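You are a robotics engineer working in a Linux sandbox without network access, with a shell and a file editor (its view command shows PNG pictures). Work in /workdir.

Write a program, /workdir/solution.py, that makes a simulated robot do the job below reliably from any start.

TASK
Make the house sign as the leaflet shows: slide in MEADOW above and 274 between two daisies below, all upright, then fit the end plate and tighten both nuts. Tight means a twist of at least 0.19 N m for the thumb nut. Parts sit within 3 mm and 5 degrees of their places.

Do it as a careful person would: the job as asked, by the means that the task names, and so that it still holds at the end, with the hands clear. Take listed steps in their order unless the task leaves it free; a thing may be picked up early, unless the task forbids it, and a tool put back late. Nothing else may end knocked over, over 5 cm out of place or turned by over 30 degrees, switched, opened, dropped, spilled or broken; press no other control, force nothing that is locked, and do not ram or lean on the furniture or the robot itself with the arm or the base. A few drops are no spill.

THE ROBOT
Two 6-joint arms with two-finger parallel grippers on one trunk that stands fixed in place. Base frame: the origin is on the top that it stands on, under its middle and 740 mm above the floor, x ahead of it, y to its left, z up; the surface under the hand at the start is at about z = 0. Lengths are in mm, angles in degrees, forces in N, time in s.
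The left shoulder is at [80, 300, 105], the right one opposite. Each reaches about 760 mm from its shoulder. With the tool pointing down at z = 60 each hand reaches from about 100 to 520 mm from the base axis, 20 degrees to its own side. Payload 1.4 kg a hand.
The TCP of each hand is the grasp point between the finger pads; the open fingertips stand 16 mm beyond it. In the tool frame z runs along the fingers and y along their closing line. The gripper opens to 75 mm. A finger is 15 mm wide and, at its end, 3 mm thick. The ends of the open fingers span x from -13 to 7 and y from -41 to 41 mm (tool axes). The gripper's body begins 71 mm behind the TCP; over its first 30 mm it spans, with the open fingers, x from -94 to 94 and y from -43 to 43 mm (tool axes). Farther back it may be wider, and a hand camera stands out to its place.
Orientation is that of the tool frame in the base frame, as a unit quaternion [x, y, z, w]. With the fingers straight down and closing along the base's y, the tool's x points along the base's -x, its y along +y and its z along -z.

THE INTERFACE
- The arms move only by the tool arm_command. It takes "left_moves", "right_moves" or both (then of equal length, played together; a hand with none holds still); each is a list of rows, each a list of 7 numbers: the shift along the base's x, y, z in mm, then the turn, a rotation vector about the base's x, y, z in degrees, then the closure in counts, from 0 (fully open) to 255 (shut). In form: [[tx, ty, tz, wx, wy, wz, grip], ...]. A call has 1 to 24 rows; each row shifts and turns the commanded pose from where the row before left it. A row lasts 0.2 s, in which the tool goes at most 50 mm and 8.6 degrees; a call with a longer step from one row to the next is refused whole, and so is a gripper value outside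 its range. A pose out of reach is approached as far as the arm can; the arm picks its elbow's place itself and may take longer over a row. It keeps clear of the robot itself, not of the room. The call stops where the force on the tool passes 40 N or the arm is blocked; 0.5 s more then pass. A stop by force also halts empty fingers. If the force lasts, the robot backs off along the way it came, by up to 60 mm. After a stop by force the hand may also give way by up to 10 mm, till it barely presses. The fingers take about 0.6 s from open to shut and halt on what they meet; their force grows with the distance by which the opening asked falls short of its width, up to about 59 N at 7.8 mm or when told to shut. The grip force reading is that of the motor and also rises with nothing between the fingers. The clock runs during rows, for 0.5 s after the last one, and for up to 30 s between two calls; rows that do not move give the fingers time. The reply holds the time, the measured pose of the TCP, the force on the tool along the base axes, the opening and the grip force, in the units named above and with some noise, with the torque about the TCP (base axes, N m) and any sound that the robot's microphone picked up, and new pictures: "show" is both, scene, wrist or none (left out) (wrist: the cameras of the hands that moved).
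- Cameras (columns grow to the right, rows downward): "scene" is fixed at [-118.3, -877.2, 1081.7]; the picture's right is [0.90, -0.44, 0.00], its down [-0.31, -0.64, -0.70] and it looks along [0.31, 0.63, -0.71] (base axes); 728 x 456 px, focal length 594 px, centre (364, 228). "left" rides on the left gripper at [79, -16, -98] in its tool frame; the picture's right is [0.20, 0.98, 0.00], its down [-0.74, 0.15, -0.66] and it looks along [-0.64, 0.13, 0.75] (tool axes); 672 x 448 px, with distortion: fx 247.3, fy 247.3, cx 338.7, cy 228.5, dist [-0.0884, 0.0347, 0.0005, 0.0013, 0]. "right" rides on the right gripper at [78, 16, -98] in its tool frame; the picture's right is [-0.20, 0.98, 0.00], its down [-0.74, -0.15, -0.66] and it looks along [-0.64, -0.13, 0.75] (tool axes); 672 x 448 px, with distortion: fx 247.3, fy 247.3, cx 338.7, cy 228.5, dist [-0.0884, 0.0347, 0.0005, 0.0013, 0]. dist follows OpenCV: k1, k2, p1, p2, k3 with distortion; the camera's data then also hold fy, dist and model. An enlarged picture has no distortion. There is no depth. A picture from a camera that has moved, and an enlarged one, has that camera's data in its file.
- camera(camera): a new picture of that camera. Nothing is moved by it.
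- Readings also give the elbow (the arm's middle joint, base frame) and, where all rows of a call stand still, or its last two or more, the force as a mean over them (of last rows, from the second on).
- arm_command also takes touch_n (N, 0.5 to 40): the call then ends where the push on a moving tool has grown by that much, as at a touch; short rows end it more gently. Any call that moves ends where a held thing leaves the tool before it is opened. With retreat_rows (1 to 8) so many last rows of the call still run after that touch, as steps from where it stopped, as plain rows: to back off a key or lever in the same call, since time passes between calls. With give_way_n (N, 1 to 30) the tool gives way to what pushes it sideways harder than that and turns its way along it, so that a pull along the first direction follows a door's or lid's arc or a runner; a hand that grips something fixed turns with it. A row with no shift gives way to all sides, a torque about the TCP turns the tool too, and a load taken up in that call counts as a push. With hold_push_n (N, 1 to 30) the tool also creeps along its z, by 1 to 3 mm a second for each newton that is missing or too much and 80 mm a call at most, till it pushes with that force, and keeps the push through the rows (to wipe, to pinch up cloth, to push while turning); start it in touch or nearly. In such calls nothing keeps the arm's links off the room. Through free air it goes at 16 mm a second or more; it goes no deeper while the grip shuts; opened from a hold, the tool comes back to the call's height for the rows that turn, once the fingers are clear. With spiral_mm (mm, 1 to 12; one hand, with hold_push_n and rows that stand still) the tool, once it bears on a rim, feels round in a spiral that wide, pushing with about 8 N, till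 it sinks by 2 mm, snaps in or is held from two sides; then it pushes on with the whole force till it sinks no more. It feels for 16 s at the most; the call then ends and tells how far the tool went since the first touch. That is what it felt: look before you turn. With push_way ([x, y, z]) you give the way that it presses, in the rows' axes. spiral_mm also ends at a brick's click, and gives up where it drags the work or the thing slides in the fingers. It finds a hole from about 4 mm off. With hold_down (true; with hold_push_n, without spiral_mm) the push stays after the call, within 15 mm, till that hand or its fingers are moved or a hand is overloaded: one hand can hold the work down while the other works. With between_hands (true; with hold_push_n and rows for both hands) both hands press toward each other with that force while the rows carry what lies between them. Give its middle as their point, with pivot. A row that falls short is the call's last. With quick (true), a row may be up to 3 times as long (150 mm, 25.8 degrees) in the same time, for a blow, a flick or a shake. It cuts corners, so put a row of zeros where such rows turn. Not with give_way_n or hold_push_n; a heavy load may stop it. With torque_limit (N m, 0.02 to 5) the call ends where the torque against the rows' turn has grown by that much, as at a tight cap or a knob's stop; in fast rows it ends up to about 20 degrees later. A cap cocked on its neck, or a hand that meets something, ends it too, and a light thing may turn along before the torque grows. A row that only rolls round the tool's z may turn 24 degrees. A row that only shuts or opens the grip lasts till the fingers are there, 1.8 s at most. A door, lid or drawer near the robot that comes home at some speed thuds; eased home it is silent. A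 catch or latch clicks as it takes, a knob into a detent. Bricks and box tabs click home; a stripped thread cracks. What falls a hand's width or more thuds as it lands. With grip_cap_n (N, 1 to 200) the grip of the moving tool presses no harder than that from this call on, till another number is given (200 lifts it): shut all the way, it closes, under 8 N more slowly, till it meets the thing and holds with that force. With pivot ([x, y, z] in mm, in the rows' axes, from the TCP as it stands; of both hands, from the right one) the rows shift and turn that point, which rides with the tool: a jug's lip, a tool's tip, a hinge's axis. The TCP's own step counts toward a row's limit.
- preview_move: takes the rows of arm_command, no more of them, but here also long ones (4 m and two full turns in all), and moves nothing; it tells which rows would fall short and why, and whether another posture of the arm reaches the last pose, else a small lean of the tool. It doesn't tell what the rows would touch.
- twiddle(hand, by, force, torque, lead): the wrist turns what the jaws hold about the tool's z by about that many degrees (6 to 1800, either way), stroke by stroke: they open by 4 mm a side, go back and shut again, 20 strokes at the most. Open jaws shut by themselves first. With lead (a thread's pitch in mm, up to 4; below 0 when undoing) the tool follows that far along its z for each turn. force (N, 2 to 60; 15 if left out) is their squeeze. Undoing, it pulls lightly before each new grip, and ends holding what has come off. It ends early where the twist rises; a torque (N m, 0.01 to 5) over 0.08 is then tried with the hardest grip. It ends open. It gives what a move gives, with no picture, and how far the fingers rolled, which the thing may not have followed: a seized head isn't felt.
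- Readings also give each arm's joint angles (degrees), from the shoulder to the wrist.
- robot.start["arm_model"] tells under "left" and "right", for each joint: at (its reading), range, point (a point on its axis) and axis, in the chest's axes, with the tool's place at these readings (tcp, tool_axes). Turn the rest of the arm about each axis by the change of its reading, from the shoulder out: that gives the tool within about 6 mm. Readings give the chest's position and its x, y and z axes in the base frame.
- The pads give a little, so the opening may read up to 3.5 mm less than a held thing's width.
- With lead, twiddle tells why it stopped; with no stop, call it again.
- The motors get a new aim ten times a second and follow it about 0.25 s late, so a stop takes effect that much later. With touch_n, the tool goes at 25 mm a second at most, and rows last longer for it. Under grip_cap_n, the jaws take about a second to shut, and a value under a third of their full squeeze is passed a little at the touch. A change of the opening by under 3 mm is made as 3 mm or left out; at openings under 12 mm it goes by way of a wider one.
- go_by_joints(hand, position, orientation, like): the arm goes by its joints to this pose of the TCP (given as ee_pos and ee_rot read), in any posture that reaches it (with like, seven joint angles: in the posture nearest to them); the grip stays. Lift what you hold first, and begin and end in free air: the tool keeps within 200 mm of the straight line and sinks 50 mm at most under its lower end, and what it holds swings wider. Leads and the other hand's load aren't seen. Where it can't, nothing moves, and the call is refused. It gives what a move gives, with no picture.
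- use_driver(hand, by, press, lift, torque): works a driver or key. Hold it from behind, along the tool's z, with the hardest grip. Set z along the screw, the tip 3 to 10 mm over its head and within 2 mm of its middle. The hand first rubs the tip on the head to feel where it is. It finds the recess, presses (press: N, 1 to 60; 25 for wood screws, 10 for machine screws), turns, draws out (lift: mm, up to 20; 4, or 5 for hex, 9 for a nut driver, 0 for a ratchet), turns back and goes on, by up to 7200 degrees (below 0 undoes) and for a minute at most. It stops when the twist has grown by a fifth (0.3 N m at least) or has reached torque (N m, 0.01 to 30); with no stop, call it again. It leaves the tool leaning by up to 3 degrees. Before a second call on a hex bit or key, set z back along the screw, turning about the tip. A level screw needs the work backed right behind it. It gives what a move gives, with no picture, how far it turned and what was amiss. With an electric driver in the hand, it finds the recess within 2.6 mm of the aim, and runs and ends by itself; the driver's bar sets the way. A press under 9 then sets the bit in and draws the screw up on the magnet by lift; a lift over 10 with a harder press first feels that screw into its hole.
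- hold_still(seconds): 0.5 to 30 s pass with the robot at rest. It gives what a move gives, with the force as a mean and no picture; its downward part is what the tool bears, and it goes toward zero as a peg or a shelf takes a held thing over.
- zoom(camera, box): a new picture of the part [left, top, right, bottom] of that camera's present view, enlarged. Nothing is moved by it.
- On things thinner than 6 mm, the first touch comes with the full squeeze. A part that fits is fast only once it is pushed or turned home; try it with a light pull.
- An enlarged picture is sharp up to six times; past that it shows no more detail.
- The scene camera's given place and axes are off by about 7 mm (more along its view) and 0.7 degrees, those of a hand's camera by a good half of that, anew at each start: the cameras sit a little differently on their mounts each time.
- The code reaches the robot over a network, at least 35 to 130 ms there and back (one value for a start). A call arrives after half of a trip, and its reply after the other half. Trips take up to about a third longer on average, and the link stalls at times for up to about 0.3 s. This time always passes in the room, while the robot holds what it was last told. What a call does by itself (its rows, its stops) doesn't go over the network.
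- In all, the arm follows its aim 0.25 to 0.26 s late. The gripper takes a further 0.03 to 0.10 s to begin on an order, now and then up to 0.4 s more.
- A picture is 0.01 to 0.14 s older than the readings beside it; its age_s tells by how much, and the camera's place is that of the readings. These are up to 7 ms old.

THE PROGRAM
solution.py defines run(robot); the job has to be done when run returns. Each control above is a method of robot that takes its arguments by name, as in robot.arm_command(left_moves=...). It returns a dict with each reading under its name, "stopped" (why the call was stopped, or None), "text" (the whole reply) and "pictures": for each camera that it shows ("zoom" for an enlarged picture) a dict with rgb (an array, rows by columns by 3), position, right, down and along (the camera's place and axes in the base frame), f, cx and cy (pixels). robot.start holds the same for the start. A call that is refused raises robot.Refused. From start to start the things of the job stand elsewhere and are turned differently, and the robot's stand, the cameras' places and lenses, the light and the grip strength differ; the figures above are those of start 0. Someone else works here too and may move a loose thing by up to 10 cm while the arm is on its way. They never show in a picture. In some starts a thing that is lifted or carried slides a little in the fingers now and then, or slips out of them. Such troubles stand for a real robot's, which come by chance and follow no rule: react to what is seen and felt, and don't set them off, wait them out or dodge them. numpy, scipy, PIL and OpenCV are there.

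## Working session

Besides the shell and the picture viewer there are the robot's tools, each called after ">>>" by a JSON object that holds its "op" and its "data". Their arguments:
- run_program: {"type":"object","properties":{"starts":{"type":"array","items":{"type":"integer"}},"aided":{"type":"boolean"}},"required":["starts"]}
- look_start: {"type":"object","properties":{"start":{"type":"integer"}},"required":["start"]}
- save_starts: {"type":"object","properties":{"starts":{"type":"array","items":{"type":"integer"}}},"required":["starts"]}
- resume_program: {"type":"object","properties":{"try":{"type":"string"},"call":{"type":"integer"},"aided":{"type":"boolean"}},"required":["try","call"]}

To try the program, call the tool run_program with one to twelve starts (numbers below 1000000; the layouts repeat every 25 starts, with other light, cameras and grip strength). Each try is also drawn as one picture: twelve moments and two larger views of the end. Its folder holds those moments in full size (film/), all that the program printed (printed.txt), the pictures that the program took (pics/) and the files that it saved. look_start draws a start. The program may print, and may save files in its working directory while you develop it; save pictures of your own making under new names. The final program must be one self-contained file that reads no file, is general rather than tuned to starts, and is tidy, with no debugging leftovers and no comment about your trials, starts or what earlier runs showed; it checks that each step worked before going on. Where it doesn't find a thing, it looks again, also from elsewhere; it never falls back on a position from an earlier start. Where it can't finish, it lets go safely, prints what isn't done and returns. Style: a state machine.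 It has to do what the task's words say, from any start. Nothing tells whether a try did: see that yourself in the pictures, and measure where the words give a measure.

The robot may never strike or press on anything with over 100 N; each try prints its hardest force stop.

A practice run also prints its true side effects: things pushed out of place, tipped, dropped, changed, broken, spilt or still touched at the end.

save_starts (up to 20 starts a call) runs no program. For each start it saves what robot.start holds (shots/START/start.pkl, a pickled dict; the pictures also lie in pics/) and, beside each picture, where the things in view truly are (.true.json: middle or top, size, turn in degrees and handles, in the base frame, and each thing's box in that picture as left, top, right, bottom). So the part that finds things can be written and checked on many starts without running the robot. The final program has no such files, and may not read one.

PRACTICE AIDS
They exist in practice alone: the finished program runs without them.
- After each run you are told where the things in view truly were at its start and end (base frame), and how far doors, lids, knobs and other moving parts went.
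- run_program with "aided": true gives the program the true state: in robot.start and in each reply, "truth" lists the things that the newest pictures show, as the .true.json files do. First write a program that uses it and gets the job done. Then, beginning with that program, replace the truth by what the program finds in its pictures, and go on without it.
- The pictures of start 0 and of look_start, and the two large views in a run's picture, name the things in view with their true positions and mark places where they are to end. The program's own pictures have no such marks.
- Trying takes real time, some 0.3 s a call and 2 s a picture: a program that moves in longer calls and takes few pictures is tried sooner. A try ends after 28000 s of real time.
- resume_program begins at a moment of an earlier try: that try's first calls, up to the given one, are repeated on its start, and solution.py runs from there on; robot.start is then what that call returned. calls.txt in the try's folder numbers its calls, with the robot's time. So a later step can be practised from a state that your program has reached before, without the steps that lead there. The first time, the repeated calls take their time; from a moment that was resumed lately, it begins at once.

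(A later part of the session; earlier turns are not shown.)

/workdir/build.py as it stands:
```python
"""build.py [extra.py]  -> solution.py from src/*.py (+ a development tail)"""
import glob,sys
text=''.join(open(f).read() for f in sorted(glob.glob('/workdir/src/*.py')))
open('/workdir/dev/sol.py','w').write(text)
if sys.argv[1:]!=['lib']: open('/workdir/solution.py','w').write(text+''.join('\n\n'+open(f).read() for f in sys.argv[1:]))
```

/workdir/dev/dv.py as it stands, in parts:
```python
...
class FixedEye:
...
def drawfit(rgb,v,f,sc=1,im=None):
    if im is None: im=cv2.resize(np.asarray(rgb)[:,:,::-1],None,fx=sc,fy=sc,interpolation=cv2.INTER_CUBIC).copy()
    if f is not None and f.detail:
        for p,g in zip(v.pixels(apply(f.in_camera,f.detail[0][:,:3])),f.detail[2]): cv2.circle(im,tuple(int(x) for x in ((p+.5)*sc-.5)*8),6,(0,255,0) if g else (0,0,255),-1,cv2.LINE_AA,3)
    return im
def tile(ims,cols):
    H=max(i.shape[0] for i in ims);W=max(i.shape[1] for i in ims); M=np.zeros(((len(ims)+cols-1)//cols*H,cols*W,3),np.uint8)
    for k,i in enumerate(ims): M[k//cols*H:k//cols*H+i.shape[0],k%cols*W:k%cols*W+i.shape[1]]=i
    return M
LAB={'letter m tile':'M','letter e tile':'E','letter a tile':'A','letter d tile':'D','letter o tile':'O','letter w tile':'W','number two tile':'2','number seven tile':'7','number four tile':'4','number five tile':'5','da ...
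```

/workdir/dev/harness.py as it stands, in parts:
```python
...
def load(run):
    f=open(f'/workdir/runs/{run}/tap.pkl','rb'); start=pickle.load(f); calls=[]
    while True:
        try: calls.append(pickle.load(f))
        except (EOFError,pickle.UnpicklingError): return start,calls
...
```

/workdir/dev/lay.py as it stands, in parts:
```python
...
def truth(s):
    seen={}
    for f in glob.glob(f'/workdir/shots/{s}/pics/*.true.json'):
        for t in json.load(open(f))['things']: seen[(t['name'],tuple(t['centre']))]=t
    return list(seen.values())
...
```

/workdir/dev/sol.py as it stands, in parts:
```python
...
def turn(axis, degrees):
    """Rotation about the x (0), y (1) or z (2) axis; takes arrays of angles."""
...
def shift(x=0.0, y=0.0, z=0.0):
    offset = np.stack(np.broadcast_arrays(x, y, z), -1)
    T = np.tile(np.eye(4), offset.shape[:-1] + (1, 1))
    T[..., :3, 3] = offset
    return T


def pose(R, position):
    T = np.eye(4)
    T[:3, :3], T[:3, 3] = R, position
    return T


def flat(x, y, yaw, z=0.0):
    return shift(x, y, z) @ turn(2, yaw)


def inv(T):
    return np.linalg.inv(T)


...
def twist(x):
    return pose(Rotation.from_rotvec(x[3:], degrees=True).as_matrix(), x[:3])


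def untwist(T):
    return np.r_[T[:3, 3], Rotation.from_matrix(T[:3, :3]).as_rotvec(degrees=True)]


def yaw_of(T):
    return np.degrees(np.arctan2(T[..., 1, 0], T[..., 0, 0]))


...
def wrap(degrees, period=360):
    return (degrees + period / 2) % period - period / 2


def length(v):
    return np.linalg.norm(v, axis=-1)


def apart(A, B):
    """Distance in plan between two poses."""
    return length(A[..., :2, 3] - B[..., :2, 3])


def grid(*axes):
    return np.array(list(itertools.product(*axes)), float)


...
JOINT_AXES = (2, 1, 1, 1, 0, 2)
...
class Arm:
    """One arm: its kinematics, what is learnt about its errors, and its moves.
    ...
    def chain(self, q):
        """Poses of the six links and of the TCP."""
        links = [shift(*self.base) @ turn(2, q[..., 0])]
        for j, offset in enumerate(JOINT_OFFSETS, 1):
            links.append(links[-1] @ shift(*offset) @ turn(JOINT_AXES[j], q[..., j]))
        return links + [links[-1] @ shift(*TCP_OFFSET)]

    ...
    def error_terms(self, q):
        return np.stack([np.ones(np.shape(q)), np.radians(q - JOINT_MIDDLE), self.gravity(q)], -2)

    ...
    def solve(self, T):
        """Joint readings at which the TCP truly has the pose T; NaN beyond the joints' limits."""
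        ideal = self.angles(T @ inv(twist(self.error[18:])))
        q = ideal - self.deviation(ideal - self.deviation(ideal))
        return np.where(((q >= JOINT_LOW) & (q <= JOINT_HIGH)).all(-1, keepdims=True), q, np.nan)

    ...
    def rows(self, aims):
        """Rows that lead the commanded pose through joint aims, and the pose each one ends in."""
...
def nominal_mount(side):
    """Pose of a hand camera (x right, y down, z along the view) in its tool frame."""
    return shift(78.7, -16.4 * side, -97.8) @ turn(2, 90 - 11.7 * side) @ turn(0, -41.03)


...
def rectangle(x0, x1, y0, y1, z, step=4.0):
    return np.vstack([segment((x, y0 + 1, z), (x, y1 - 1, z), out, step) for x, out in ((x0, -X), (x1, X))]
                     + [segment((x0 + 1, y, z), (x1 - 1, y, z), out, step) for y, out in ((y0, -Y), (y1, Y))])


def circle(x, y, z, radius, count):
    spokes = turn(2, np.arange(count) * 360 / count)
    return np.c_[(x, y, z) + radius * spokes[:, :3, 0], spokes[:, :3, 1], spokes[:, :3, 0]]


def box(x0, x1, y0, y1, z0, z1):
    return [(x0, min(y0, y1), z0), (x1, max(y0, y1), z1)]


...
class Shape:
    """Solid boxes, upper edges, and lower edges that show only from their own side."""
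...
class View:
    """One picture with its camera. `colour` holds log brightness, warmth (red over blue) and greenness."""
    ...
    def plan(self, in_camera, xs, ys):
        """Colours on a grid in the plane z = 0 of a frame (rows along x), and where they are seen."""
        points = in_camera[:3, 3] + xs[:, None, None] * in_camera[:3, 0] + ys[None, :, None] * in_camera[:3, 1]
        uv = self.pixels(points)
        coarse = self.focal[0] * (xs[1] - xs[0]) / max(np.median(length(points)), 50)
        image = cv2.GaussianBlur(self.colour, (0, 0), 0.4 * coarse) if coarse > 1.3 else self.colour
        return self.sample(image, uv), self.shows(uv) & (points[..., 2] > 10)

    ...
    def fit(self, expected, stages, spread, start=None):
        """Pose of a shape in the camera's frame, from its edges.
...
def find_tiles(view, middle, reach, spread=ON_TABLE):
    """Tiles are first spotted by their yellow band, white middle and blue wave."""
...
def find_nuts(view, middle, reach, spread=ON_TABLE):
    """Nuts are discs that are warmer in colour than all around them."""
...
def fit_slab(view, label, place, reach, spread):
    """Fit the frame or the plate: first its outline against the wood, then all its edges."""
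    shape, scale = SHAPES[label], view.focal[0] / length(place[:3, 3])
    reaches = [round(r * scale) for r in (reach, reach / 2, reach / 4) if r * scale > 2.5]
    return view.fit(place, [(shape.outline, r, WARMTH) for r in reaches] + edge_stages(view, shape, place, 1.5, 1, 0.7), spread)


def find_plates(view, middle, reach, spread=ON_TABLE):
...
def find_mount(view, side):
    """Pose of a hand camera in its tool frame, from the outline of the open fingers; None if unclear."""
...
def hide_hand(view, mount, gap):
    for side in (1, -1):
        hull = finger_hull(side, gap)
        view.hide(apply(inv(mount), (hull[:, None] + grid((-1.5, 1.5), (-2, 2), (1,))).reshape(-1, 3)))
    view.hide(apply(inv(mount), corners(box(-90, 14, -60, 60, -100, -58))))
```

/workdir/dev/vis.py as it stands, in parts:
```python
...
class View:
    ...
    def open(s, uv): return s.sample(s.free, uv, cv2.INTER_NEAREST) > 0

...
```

View /workdir/tmp/a.png

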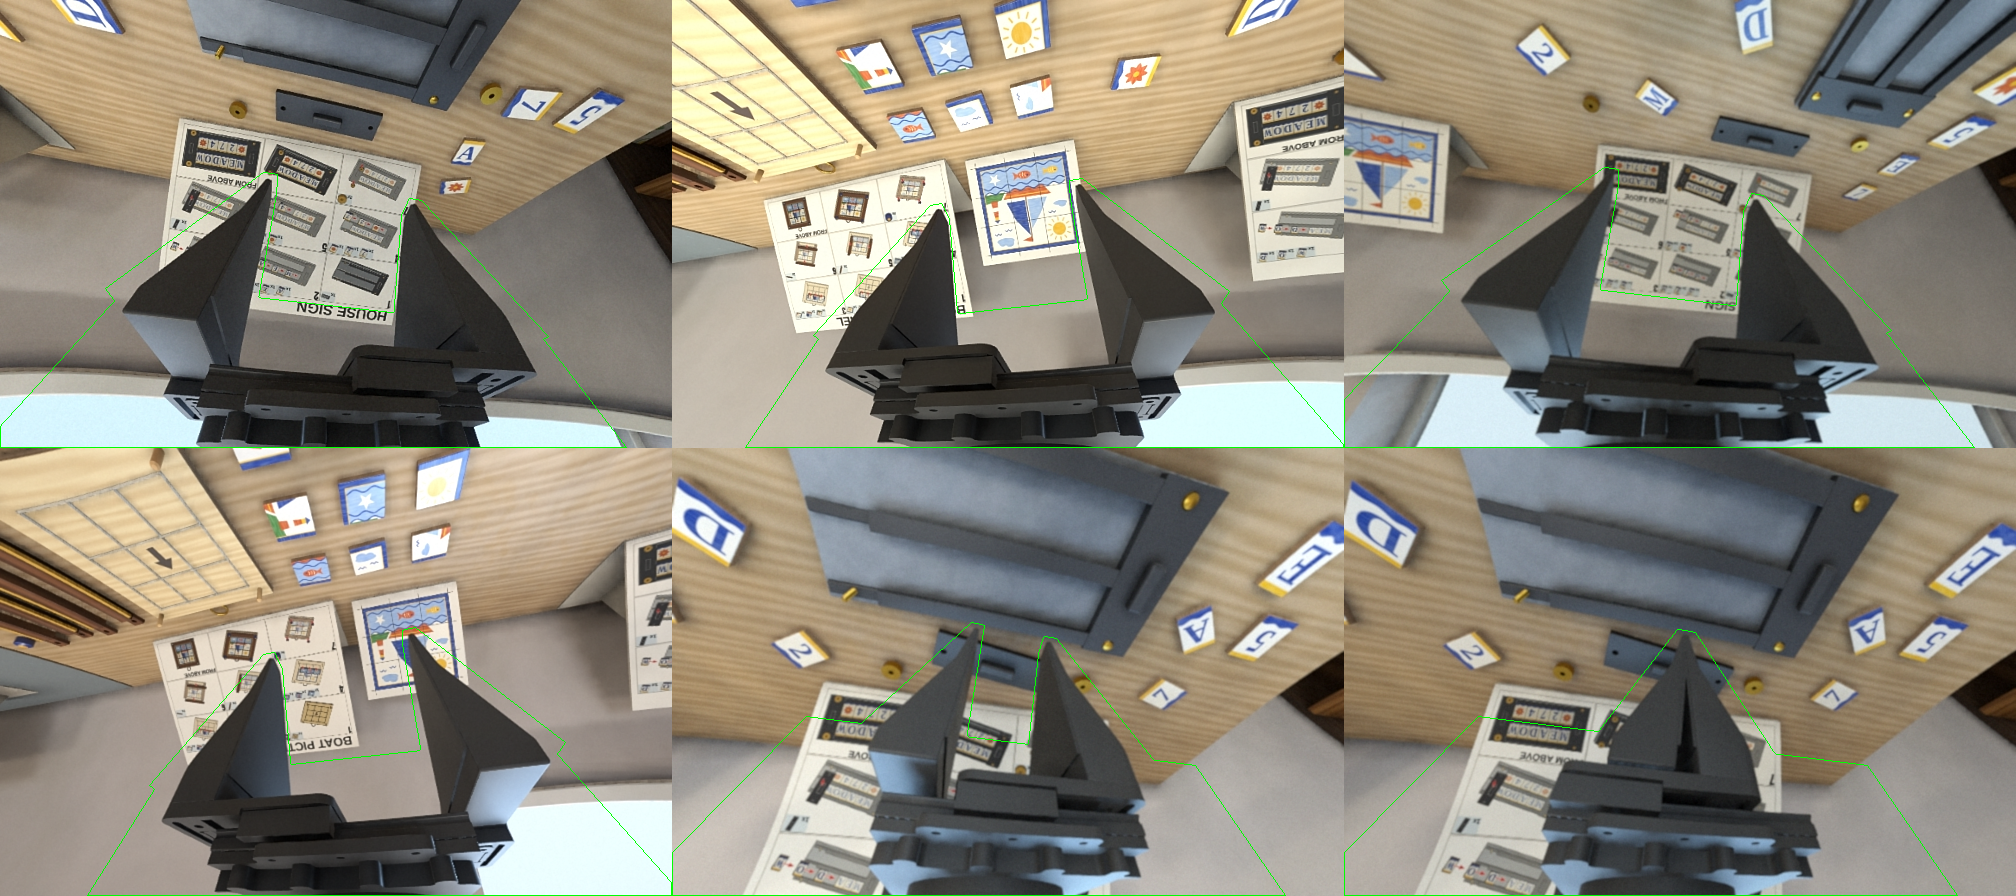

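```bash
cd /workdir; cat > src/f_world.py <<'E'


# ---------------------------------------------------------------- what is known of the table

SYMMETRY = {"plate": 180, "nut": 0.001}
CELL = 5.0
MAP_X, MAP_Y = np.arange(-150, 850, CELL), np.arange(-900, 900, CELL)


def motions(T):
    """The six small motions of a frame, as rows of shift, spin and a point on the spin's axis."""
    return np.c_[np.kron(np.eye(2), T[:3, :3].T), np.tile(T[:3, 3], (6, 1))]


def felt_at(T, rows):
    """The twists that such motions give to a pose, as columns."""
    shifts = rows[:, :3] + np.cross(np.radians(rows[:, 3:6]), T[:3, 3] - rows[:, 6:])
    return np.c_[shifts @ T[:3, :3], rows[:, 3:6] @ T[:3, :3]].T


class HandEye:
    """A hand camera at the moment of one picture."""
    UNSTEADY = np.array([1, 1, 1, 0.2, 0.2, 0.2])

    def __init__(self, arm):
        self.owner, self.q, self.terms, self.known_for = arm, arm.q, arm.error_terms(arm.q), None

    def camera(self):
        arm = self.owner
        if self.known_for is not arm.error:
            links = arm.chain(self.q + (self.terms * arm.error[:18].reshape(3, 6)).sum(0))
            tool = links[-1] @ twist(arm.error[18:])
            joints = np.tile([motions(link)[3 + axis] for link, axis in zip(links, JOINT_AXES)], (3, 1))
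            joints[:, 3:6] *= self.terms.reshape(18, 1)
            self.pose, self.motions, self.known_for = tool @ arm.mount, np.vstack([joints, motions(tool)]), arm.error
        return self.pose


class SceneEye:
    """The fixed camera, with the error of its given pose."""
    UNSTEADY = np.array([1, 1, 3, 0.05, 0.05, 0.05])
    ERROR_MEAN, ERROR_SPREAD = np.zeros(6), np.array([6, 6, 12, 0.6, 0.6, 0.6])

    def __init__(self, picture):
        axes = Rotation.from_matrix(np.c_[picture["right"], picture["down"], picture["along"]]).as_matrix()
        self.given, self.error, self.owner = pose(axes, picture["position"]), np.zeros(6), self
        self.motions = motions(self.given)

    def camera(self):
        return self.given @ twist(self.error)


class Mark:
    """A thing at one place of rest, with the fits that show it there."""

    def __init__(self, label, T):
        self.label, self.pose, self.sightings = label, flat(T[0, 3], T[1, 3], yaw_of(T)), []

    def facing(self, T):
        """Of the poses that look alike, the one nearest to T."""
        period = SYMMETRY.get(self.label, 360)
        return self.pose @ turn(2, period * np.round((yaw_of(T) - yaw_of(self.pose)) / period))

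    def matches(self, T, within):
        return apart(self.pose, T) < within and abs(wrap(yaw_of(T) - yaw_of(self.facing(T)))) < 3 + within / 4

    def add(self, eye, fit):
        camera = eye.camera()
        wobble = felt_at(camera @ fit.in_camera, motions(camera)) * eye.UNSTEADY
        floor = np.array([0.3, 0.3, 0.3 + 0.004 * length(fit.in_camera[:3, 3]), 0.3, 0.3, 0.1])
        spread = inv(fit.information + 1e-4 * np.eye(6)) + wobble @ wobble.T + np.diag(floor ** 2)
        self.sightings = self.sightings[:20] + self.sightings[20:][-50:] + [(eye, fit.in_camera, inv(spread))]


def calibrate(owners, marks, rounds):
    """Adjust the errors of the arms and of the scene camera, and the marks, until all sightings agree."""
    edges = np.cumsum([0] + [len(owner.error) for owner in owners])
    parts, n = {owner: slice(a, b) for owner, a, b in zip(owners, edges, edges[1:])}, edges[-1]
    stiffness = np.concatenate([owner.ERROR_SPREAD for owner in owners]) ** -2.0
    for _ in range(rounds):
        A, followers = np.diag(stiffness), []
        b = stiffness * np.concatenate([owner.ERROR_MEAN - owner.error for owner in owners])
        for mark in marks:
            N, g = np.diag(np.r_[np.zeros(n), [1e-6] * 3]), np.zeros(n + 3)
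            for eye, in_camera, weight in mark.sightings:
                seen = eye.camera() @ in_camera
                T = mark.facing(seen)
                residual, J = untwist(inv(T) @ seen), np.zeros((6, n + 3))
                J[:, parts[eye.owner]] = felt_at(T, eye.motions)
                J[:2, n:n + 2], J[5, n + 2] = -T[:2, :2].T, -1
                weighted = J.T @ weight / (1 + residual @ weight @ residual / 12)
                N, g = N + weighted @ J, g - weighted @ residual
            K = np.linalg.solve(N[n:, n:], np.c_[N[n:, :n], g[n:]])
            A, b = A + N[:n, :n] - N[:n, n:] @ K[:, :n], b + g[:n] - N[:n, n:] @ K[:, n]
            followers.append(K)
        step = np.linalg.solve(A, b)
        for owner in owners:
            owner.error = owner.error + step[parts[owner]]
        for mark, K in zip(marks, followers):
            dx, dy, dyaw = K[:, n] - K[:, :n] @ step
            mark.pose = shift(dx, dy) @ mark.pose @ turn(2, dyaw)


def disc(radius):
    size = 2 * round(radius / CELL) + 1
    return cv2.getStructuringElement(cv2.MORPH_ELLIPSE, (size, size))


class TableMap:
    """What the views show of the table: bare wood, small things, and large pale things that stand up."""

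    def __init__(self, views):
        shape = (len(MAP_X), len(MAP_Y))
        looks, wood, pale, warmth = (np.zeros(shape, np.float32) for _ in range(4))
        for view in views:
            colour, seen = view.plan(inv(view.camera), MAP_X, MAP_Y)
            height = view.camera[2, 3]
            distance = np.hypot(MAP_X[:, None] - view.camera[0, 3], MAP_Y - view.camera[1, 3])
            seen &= distance < 2.2 * height
            woody = seen & (colour[..., 1] > 0.27) & (colour[..., 1] < 0.95) & (colour[..., 0] > 4.3)
            if woody.sum() < 300:
                continue
            relative = colour - np.median(colour[woody], 0)
            weight = seen * (1 + (distance / height) ** 2) ** -1.5
            looks += weight
            wood += weight * ((np.abs(relative[..., 1]) < 0.2) & (relative[..., 0] > -0.75) & (relative[..., 0] < 0.4))
            pale += weight * (relative[..., 0] > -0.6)
            warmth += weight * np.clip(relative[..., 1], -0.6, 0.1)
        self.seen = looks > 0
        self.wood, self.warmth = wood > 0.5 * looks, warmth / np.maximum(looks, 1e-6)
        self.pale = ~self.wood & (pale > 0.4 * looks)
E
cat > dev/g3.py <<'E'
from dv import *
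import time
from lay import truth
def survey(s,verbose=True):
    D=pickle.load(open(f'/workdir/runs/012_start{s}/survey.pkl','rb')); L=D['log']
    class R: start=D['start']
    arms={h:Arm(R,h) for h in('left','right')}; scene=SceneEye(R.start['pictures']['scene']); owners=[*arms.values(),scene]
    for h,a in arms.items():
        Ms=[find_mount(View(e['pic'],None),a.side) for e in L if e['cam']==h and not e['box']]
        a.mount=nominal_mount(a.side)@twist(np.median([untwist(inv(nominal_mount(a.side))@M) for M in Ms if M is not None],0))
    marks=[];views=[]
    for e in L:
        if e['cam']=='scene': eye=scene
        else: a=arms[e['cam']]; a.q=e['q']; eye=HandEye(a)
        v=View(e['pic'],eye); v.rgb=e['pic']['rgb']; views.append(v); v.found=[]
        if eye is not scene: hide_hand(v,a.mount,75)
        if not e['box']: continue
        t=time.time(); F=find_tiles(v,(350,0),(480,880),(10,10,25,3,3,8)); t1=time.time()-t
        F+=find_nuts(v,(350,0),(480,880),(10,10,25,3,3,8)); t2=time.time()-t
        F+=find_plates(v,(350,0),(480,880),(10,10,25,3,3,8)); v.found=F
        for lab,f in F:
            T=v.camera@f.in_camera; m=[m for m in marks if m.label==lab and m.matches(T,50)]
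            if not m: m=[Mark(lab,T)]; marks+=m
            m[0].add(eye,f)
        t3=time.time()-t; calibrate(owners,marks,2)
        if verbose: print(e['cam'],' '.join(f'{l}:{f.share:.2f}/{(v.camera@f.in_camera)[2,3]:.0f}' for l,f in F),np.array([t1,t2,t3,time.time()-t]))
    calibrate(owners,marks,6)
    T=truth(s)
    for m in marks:
        t=min((t for t in T if LAB.get(t['name'])==m.label),key=lambda t:length(t['centre'][:2]-m.pose[:2,3]),default=None)
        print(m.label,len(m.sightings),m.pose[:2,3],*((m.pose[:2,3]-t['centre'][:2],round(wrap(yaw_of(m.pose)-t['yaw']),1)) if t else ()),'z',np.array([(e.camera()@C)[2,3] for e,C,w in m.sightings]).round(0))
    for o in owners: print(o.error)
    return views,marks,owners
if __name__=='__main__':
    ims=[]
    for s in map(int,sys.argv[1:]):
        views,marks,owners=survey(s,len(sys.argv)==2)
        M=TableMap(views); im=np.zeros(M.wood.shape+(3,),np.uint8); im[M.seen]=60; im[M.wood]=(80,150,200); im[M.pale]=255
        ims+=[im[::-1,::-1],np.dstack([np.clip(200+300*M.warmth,0,255).astype(np.uint8)]*3)[::-1,::-1]]
    cv2.imwrite('/workdir/tmp/a.png',cv2.resize(tile(ims,2),None,fx=2.5,fy=2.5,interpolation=cv2.INTER_NEAREST))
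E
python build.py lib; cd dev; python g3.py 1
```

```text
scene 7:1.00/1 5:0.99/0 daisy:0.99/9 plate:0.98/-13 [1.24 1.5  2.14 2.14]
scene nut:0.97/2 plate:0.98/5 [1.03 1.24 2.03 2.03]
scene 2:0.99/-3 plate:0.97/5 [1.24 1.46 2.44 2.44]
scene daisy:1.00/1 2:1.00/-3 nut:0.93/1 nut:0.72/-3 plate:0.97/4 [2.13 2.44 3.86 3.87]
left D:0.99/-0 nut:0.82/-4 nut:0.80/-12 plate:0.98/19 [1.42 1.65 2.08 2.09]
left 5:1.00/-1 7:1.00/-2 daisy:1.00/0 A:1.00/0 nut:0.84/11 nut:0.79/-4 [1.26 1.53 2.12 2.14]
left nut:0.99/-2 nut:0.90/-1 plate:0.98/6 [0.85 1.12 1.63 1.65]
left W:1.00/-3 plate:0.91/4 [0.93 1.12 1.57 1.59]
left daisy:1.00/3 2:0.99/1 M:1.00/2 nut:0.71/5 [1.81 2.05 2.81 2.83]
left 2:1.00/1 daisy:1.00/3 D:1.00/0 nut:0.70/5 [1.75 2.02 2.71 2.73]
left 4:1.00/-2 W:1.00/-2 [1.01 1.17 1.67 1.7 ]
left M:1.00/3 daisy:0.99/-2 nut:0.82/-1 plate:0.76/-5 [2.31 2.62 3.39 3.42]
left W:1.00/-3 7:0.96/-7 nut:0.96/2 nut:0.80/-7 plate:0.96/6 [1.03 1.29 1.78 1.81]
left daisy:1.00/-2 A:1.00/-3 nut:0.82/-3 nut:0.77/-4 nut:0.96/2 [1.25 1.52 2.09 2.13]
left daisy:1.00/-1 5:1.00/1 7:0.99/-3 A:1.00/-2 nut:0.95/2 nut:0.70/-1 [1.4  1.66 2.17 2.22]
left O:1.00/1 E:1.00/-0 5:0.96/0 [1.08 1.32 1.76 1.8 ]
left O:1.00/1 [0.76 0.91 1.24 1.28]
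left E:1.00/-0 O:0.97/0 [0.79 0.93 1.29 1.34]
right  [1.03 1.25 1.7  1.74]
right daisy:1.00/0 D:0.94/-8 [1.51 1.73 2.24 2.31]
right daisy:1.00/0 [0.83 0.97 1.33 1.36]
right daisy:1.00/0 nut:0.78/-3 [1.06 1.24 1.61 1.65]
right daisy:1.00/-0 M:1.00/1 D:0.99/3 [1.47 1.68 2.22 2.26]
right 4:1.00/3 2:1.00/2 W:0.99/2 nut:0.85/-6 plate:0.99/5 [1.14 1.36 1.98 2.04]
right 5:1.00/-1 2:1.00/3 daisy:0.96/7 4:0.99/5 W:1.00/1 A:1.00/3 7:0.85/3 E:0.87/3 O:0.85/3 plate:0.86/4 [2.13 2.44 3.03 3.07]
right 4:1.00/4 2:0.98/3 [0.66 0.79 1.15 1.19]
7 5 [315.97 556.09] [-12.03   5.09] 1.1 z [ 3. -2. -7. -3.  3.]
5 5 [304.91 635.4 ] z [ 3. -1.  0.  0. -1.]
daisy 5 [505.84 572.52] z [11. -1. -2. -2.  7.]
plate 10 [419.68 296.19] [-10.32   4.19] -178.6 z [-11.   7.   7.   7.  16.   7.   4.   6.   3.   4.]
nut 4 [442.34 160.18] [-8.66  3.18] -29.8 z [ 4.  3. -1.  5.]
2 7 [242.17  44.63] [-6.83 -0.37] 1.2 z [0. 0. 2. 2. 1. 2. 3.]
daisy 8 [ 399.6  -126.37] z [ 4.  3.  3. -1. -5. -2. -2. -0.]
nut 1 [ 629.67 -240.94] [ 178.67 -397.94] 140.1 z [-0.]
D 4 [356.54   4.05] [-6.46  1.05] 1.2 z [ -2.   1. -14.   1.]
nut 2 [623.28 369.14] [172.28 212.14] -169.8 z [-12.  -7.]
nut 3 [539.45 274.18] [ 88.45 117.18] 165.8 z [-18.  -6.  -4.]
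A 4 [418.86 536.18] [-12.14   6.18] 0.8 z [-0. -3. -2.  3.]
nut 4 [315.28 492.67] [-13.72   3.67] -128.9 z [12.  2.  2.  2.]
nut 1 [800.32 339.46] [349.32 182.46] 16.4 z [-2.]
W 5 [122.31 228.2 ] [-11.69   0.2 ] 0.4 z [-3. -2. -2.  1.  0.]
M 3 [ 236.47 -103.97] [-5.53 -0.97] 0.9 z [ 2.  3. -0.]
nut 1 [ 402.42 -129.62] [ -48.58 -286.62] -151.6 z [4.]
4 4 [ 29.34 128.48] [-10.66  -2.52] 0.2 z [-1.  2.  5.  4.]
nut 1 [ 416.2 -466.8] [ -34.8 -623.8] 117.8 z [-1.]
plate 1 [ 270.17 -390.97] [-159.83 -682.97] -90.7 z [-5.]
nut 2 [597.16 312.84] [146.16 155.84] 39.4 z [-3. -8.]
nut 1 [740.45 435.57] [289.45 278.57] 146.6 z [-1.]
O 4 [ 55.17 642.21] [-17.83   1.21] 0.7 z [1. 1. 0. 2.]
E 3 [141.31 545.83] [-14.69   1.83] 1.2 z [-0. -0.  2.]
nut 1 [ 607.8  -381.38] [ 156.8  -538.38] 134.0 z [-2.]
[ 0.71 -0.19 -0.    2.46 -0.02 -1.59 -0.09  0.05  0.06  0.13  0.05  0.08  0.   -0.01 -0.05  0.93  0.57  0.3   0.48  0.56 -0.22  0.06 -0.15 -0.05]
[ 1.59 -0.06 -0.33  1.81  1.71  1.04  0.36 -0.08 -0.04  0.12  0.11  0.1   0.    0.   -0.09  0.86  0.53  0.29  0.08 -2.23 -0.22 -0.21  0.11  0.09]
[ 4.13  2.75 -9.65 -1.01 -0.36  0.35]
```

```bash
cd /workdir/dev; cat > g4.py <<'E'
from dv import *
L=pickle.load(open('/workdir/runs/006_start13/log.pkl','rb'))['log']
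V=[View(e['pic'],FixedEye(e['pic'])) for e in L]
for i,(e,v) in enumerate(zip(L,V)): print(i,e['cam'],e['tag'],v.focal[0].round(),v.camera[:3,3])
ims=[]
i0=[i for i,e in enumerate(L) if 'dist' in e['pic']]
for i in i0:
    F=find_plates(V[i],(470,233),(150,150),(20,20,25,4,4,8))
    if F and F[0][1].count>150:
        C=F[0][1].in_camera; print(i,F[0][1].share,untwist(V[i].camera@C))
        for j in (i+1,):
            v=V[j]; sh=Shape([box(-1,1,-1,1,0,1)],[rectangle(-25,25,-78,78,6,2.5)])
            f=v.fit(C,[(sh.edges,r,None) for r in(6,4,2,2)],(20,20,25,4,4,8)); print('  zoom',j,f.share,f.count)
            v.colour=np.asarray(L[j]['pic']['rgb'],np.float32)
            im,ok=v.plan(f.in_camera@shift(z=6),np.arange(-45,45.01,.1),np.arange(-90,90.01,.1)); im=np.clip(im*1.5,0,255).astype(np.uint8)[:,:,::-1].copy()
            cv2.rectangle(im,(120,200),(1680,700),(0,255,0),1)
            for y in(-68,68): cv2.circle(im,(900+y*10,450),40,(0,255,0),1)
            eye=inv(f.in_camera@shift(z=6))[:3,3]; print(eye)
            for dz,col in((-4,(0,0,255)),(-8,(255,0,0)),(-12,(0,255,255))):
                P=grid((-25,25),(-78,78),(dz,))[[0,1,3,2]]; G=eye+(P-eye)*(eye[2]/(eye[2]-dz)); cv2.polylines(im,[((G[:,1::-1]+(90,45))*10).astype(np.int32)],True,col,1)
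            ims.append(im)
cv2.imwrite('/workdir/tmp/a.png',ims[-1] if len(ims)==1 else np.vstack(ims[:2]))
E
python g4.py
```

```text
0 left end 247.0 [303.6 -47.3 127.6]
1 left end 467.0 [303.6 -47.3 127.6]
2 left end 1239.0 [303.6 -47.3 127.6]
3 left end 1193.0 [303.6 -47.3 127.6]
4 left end 1202.0 [303.6 -47.3 127.6]
5 left side 247.0 [321.6  85.6 173.7]
6 left side 1229.0 [321.6  85.6 173.7]
7 left nut 1458.0 [321.6  85.6 173.7]
8 left plate 247.0 [404.8 216.1 150.8]
9 left plate 521.0 [404.8 216.4 151. ]
10 left plate 1307.0 [404.8 216.2 150.9]
11 left nut 1356.0 [404.8 216.2 150.8]
12 left closed 247.0 [276.9 313.  190.8]
13 left closed 391.0 [276.9 313.  190.8]
14 left fing 247.0 [273.3 215.3 243.4]
15 left fing 771.0 [273.3 215.3 243.4]
16 left fing 247.0 [274.1 215.1 243.1]
17 left fing 771.0 [274.1 215.1 243.1]
18 left fing 247.0 [273.6 215.  243.4]
19 left fing 771.0 [273.6 215.  243.4]
20 scene hand 626.0 [-186.5  154.  1389.1]
21 scene hand 2280.0 [-186.5  154.  1389.1]
8 0.710204081632653 [464.58 233.14  -4.29   3.99  -3.14 171.09]
  zoom 9 0.9864864864864865 146
[ 61.44  30.52 144.79]
14 0.9306122448979591 [467.58 235.33 -14.52  -0.81   2.73 168.83]
  zoom 15 0.9375 150
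[184.22  64.46 255.98]
18 0.7714285714285715 [459.42 230.72  -5.04   3.36   0.38 169.8 ]
  zoom 19 0.7375 118
[190.08  49.07 235.52]
```

View /workdir/tmp/a.png

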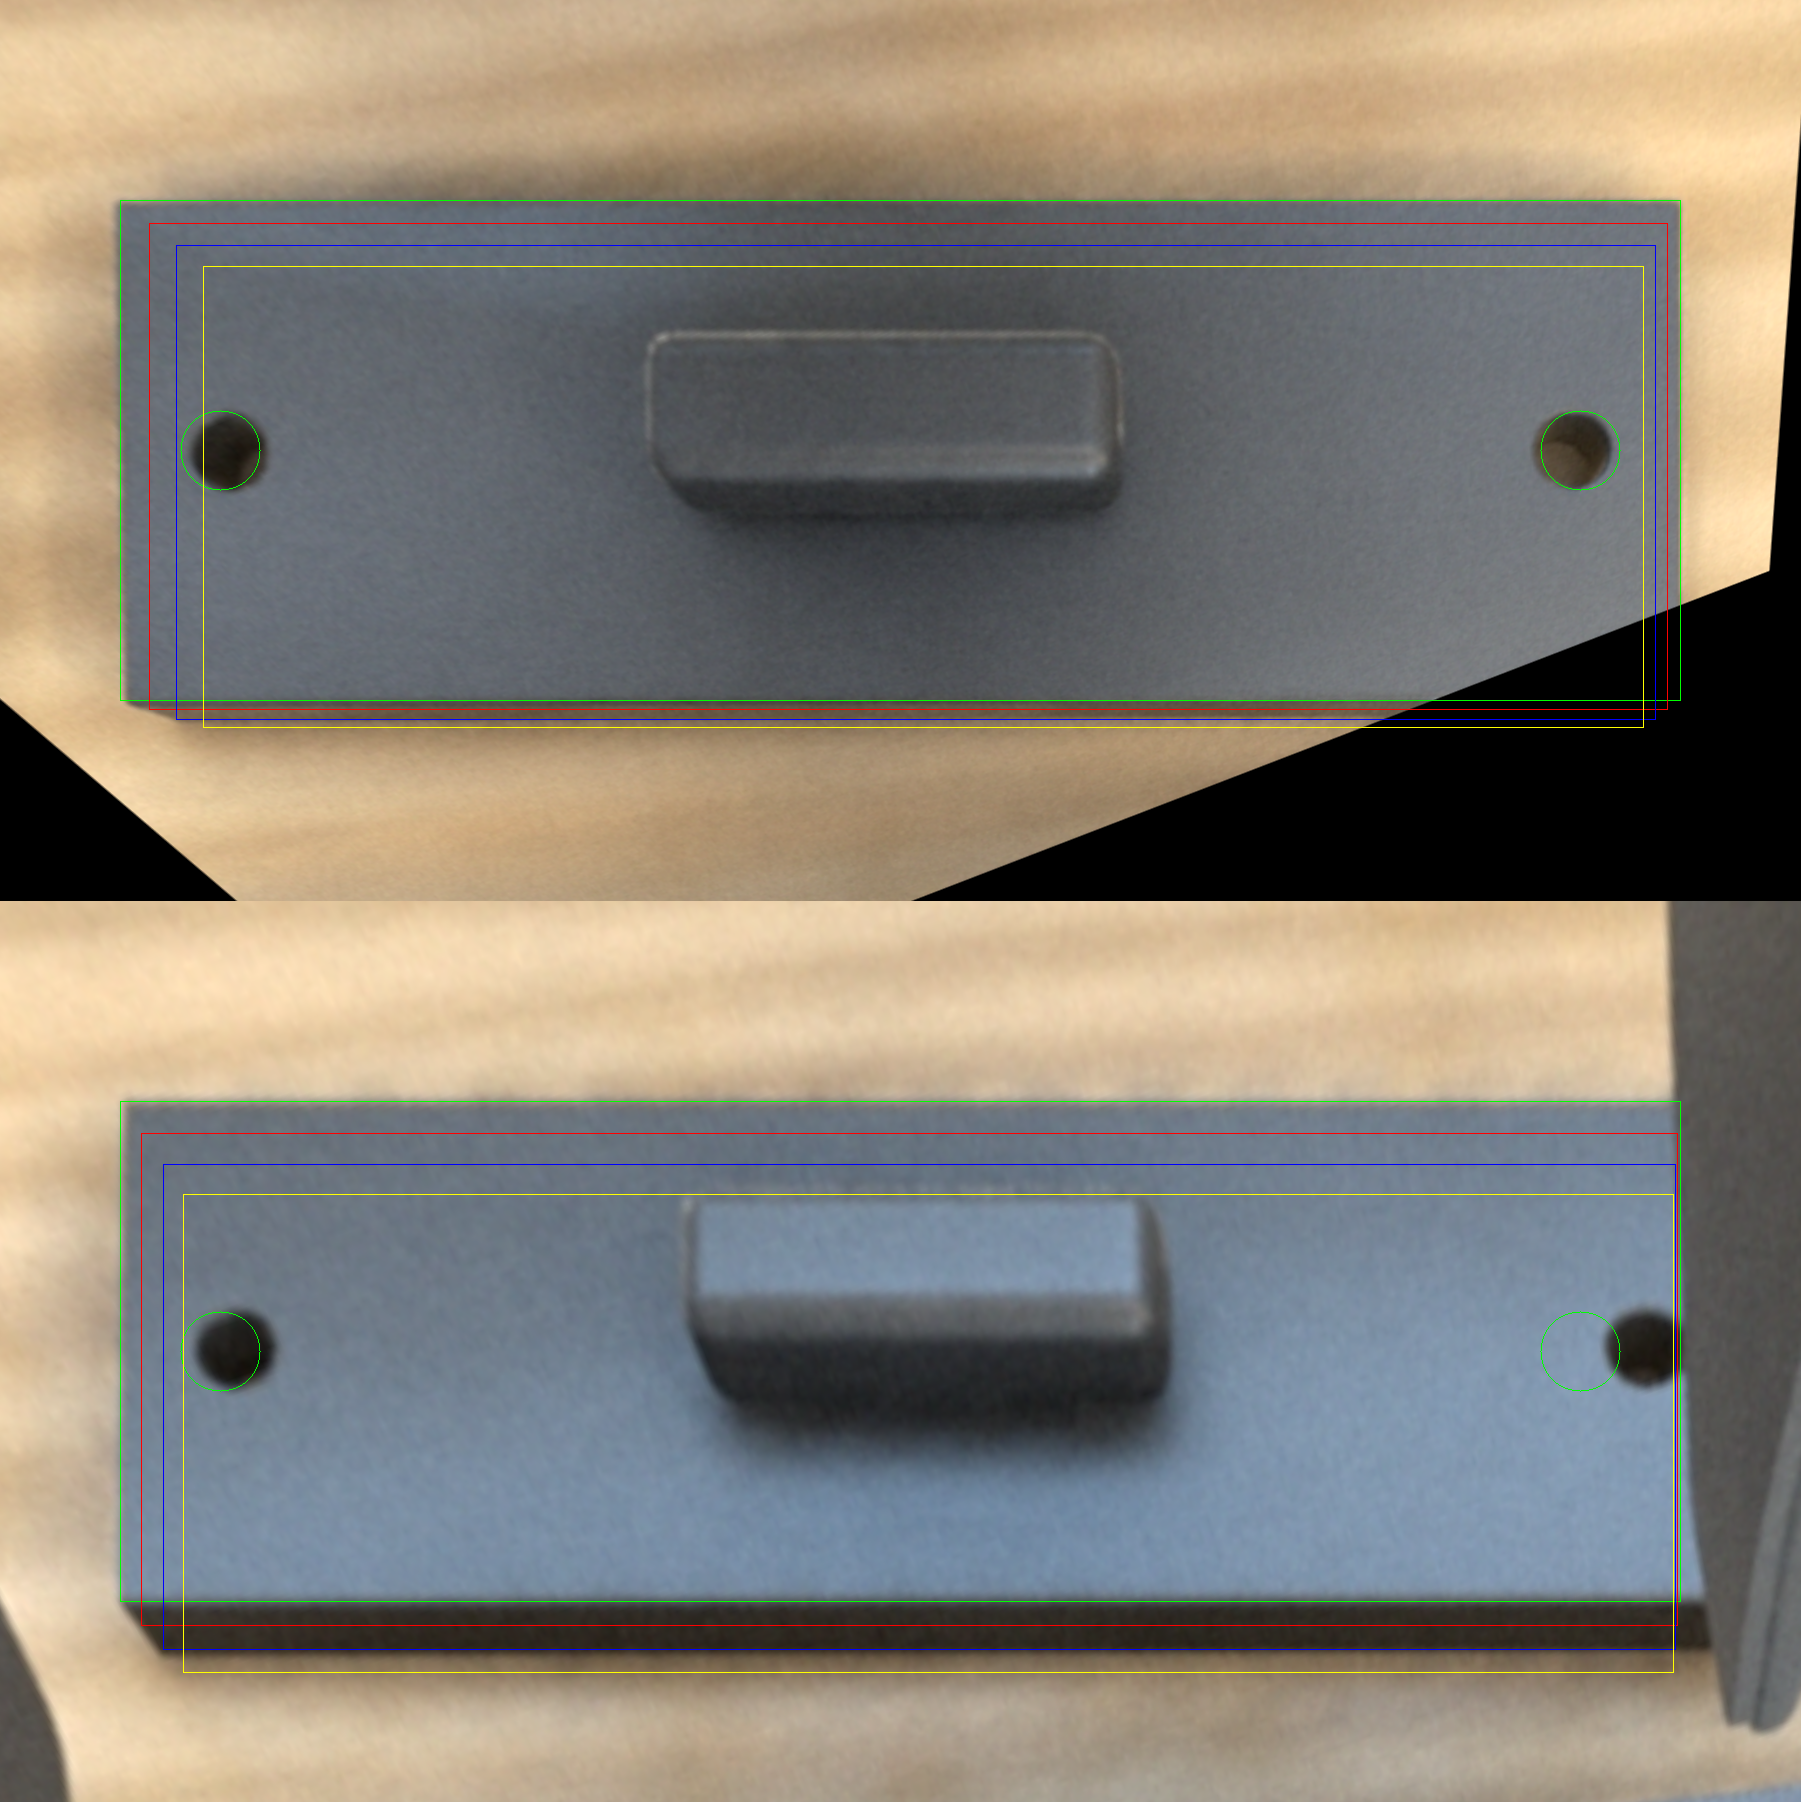

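```bash
cd /workdir/dev; cat > g5.py <<'E'
from dv import *
L=pickle.load(open('/workdir/runs/006_start13/log.pkl','rb'))['log']
V=[View(e['pic'],FixedEye(e['pic'])) for e in L]
M=find_mount(V[0],1)
for v in V[:8]: hide_hand(v,M,75)
sp=(20,20,10,4,4,4)
f=fit_slab(V[0],'frame',inv(V[0].camera)@flat(332,214,-92),25,sp); print(f.share,f.count)
for _ in range(2): f=fit_slab(V[0],'frame',f.in_camera,6,sp); print(f.share,f.count)
f1=fit_slab(V[1],'frame',f.in_camera,2,sp); print(f1.share,f1.count,untwist(inv(f.in_camera)@f1.in_camera),inv(f1.in_camera)[:3,3]); C=f1.in_camera
cv2.imwrite('/workdir/tmp/b.png',drawfit(L[1]['pic']['rgb'],V[1],f1,2))
def section(j,x,y0):
    v=V[j]; v.colour=np.asarray(L[j]['pic']['rgb'],np.float32)
    P=pose(np.c_[-Z,Y,X],(x,0,0)); zs=np.arange(-40,2,.1); ys=np.arange(y0-15,y0+15,.05); zs=np.arange(-40,-8,.05)
    im,ok=v.plan(C@P,zs,ys); im=np.clip(im*1.7,0,255).astype(np.uint8)[:,:,::-1].copy()
    for z in range(10,40,2):
        cv2.putText(im,str(z),(0,int((40-z)*20)+4),0,.45,(0,255,255))
        for y in range(y0-14,y0+15,2): cv2.circle(im,(int((y-y0+15)*20),int((40-z)*20)),1,(0,255,0),-1)
    for y in range(y0-14,y0+15,2): cv2.putText(im,str(y),(int((y-y0+15)*20)-10,635),0,.4,(0,255,255))
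    cv2.putText(im,f'view {j} x={x}',(200,20),0,.6,(0,0,255)); return im
cv2.imwrite('/workdir/tmp/a.png',tile([section(2,156,0),section(3,156,68),section(4,156,-68),section(2,105,0),section(3,131,68),section(4,131,-68)],3))
E
python g5.py
```

```text
0.895910780669145 482
0.8961038961038961 483
0.8942486085343229 482
0.7898230088495575 357 [-1.04  0.32 -0.82  0.26 -0.39 -0.22] [264.69 -19.29 131.84]
```

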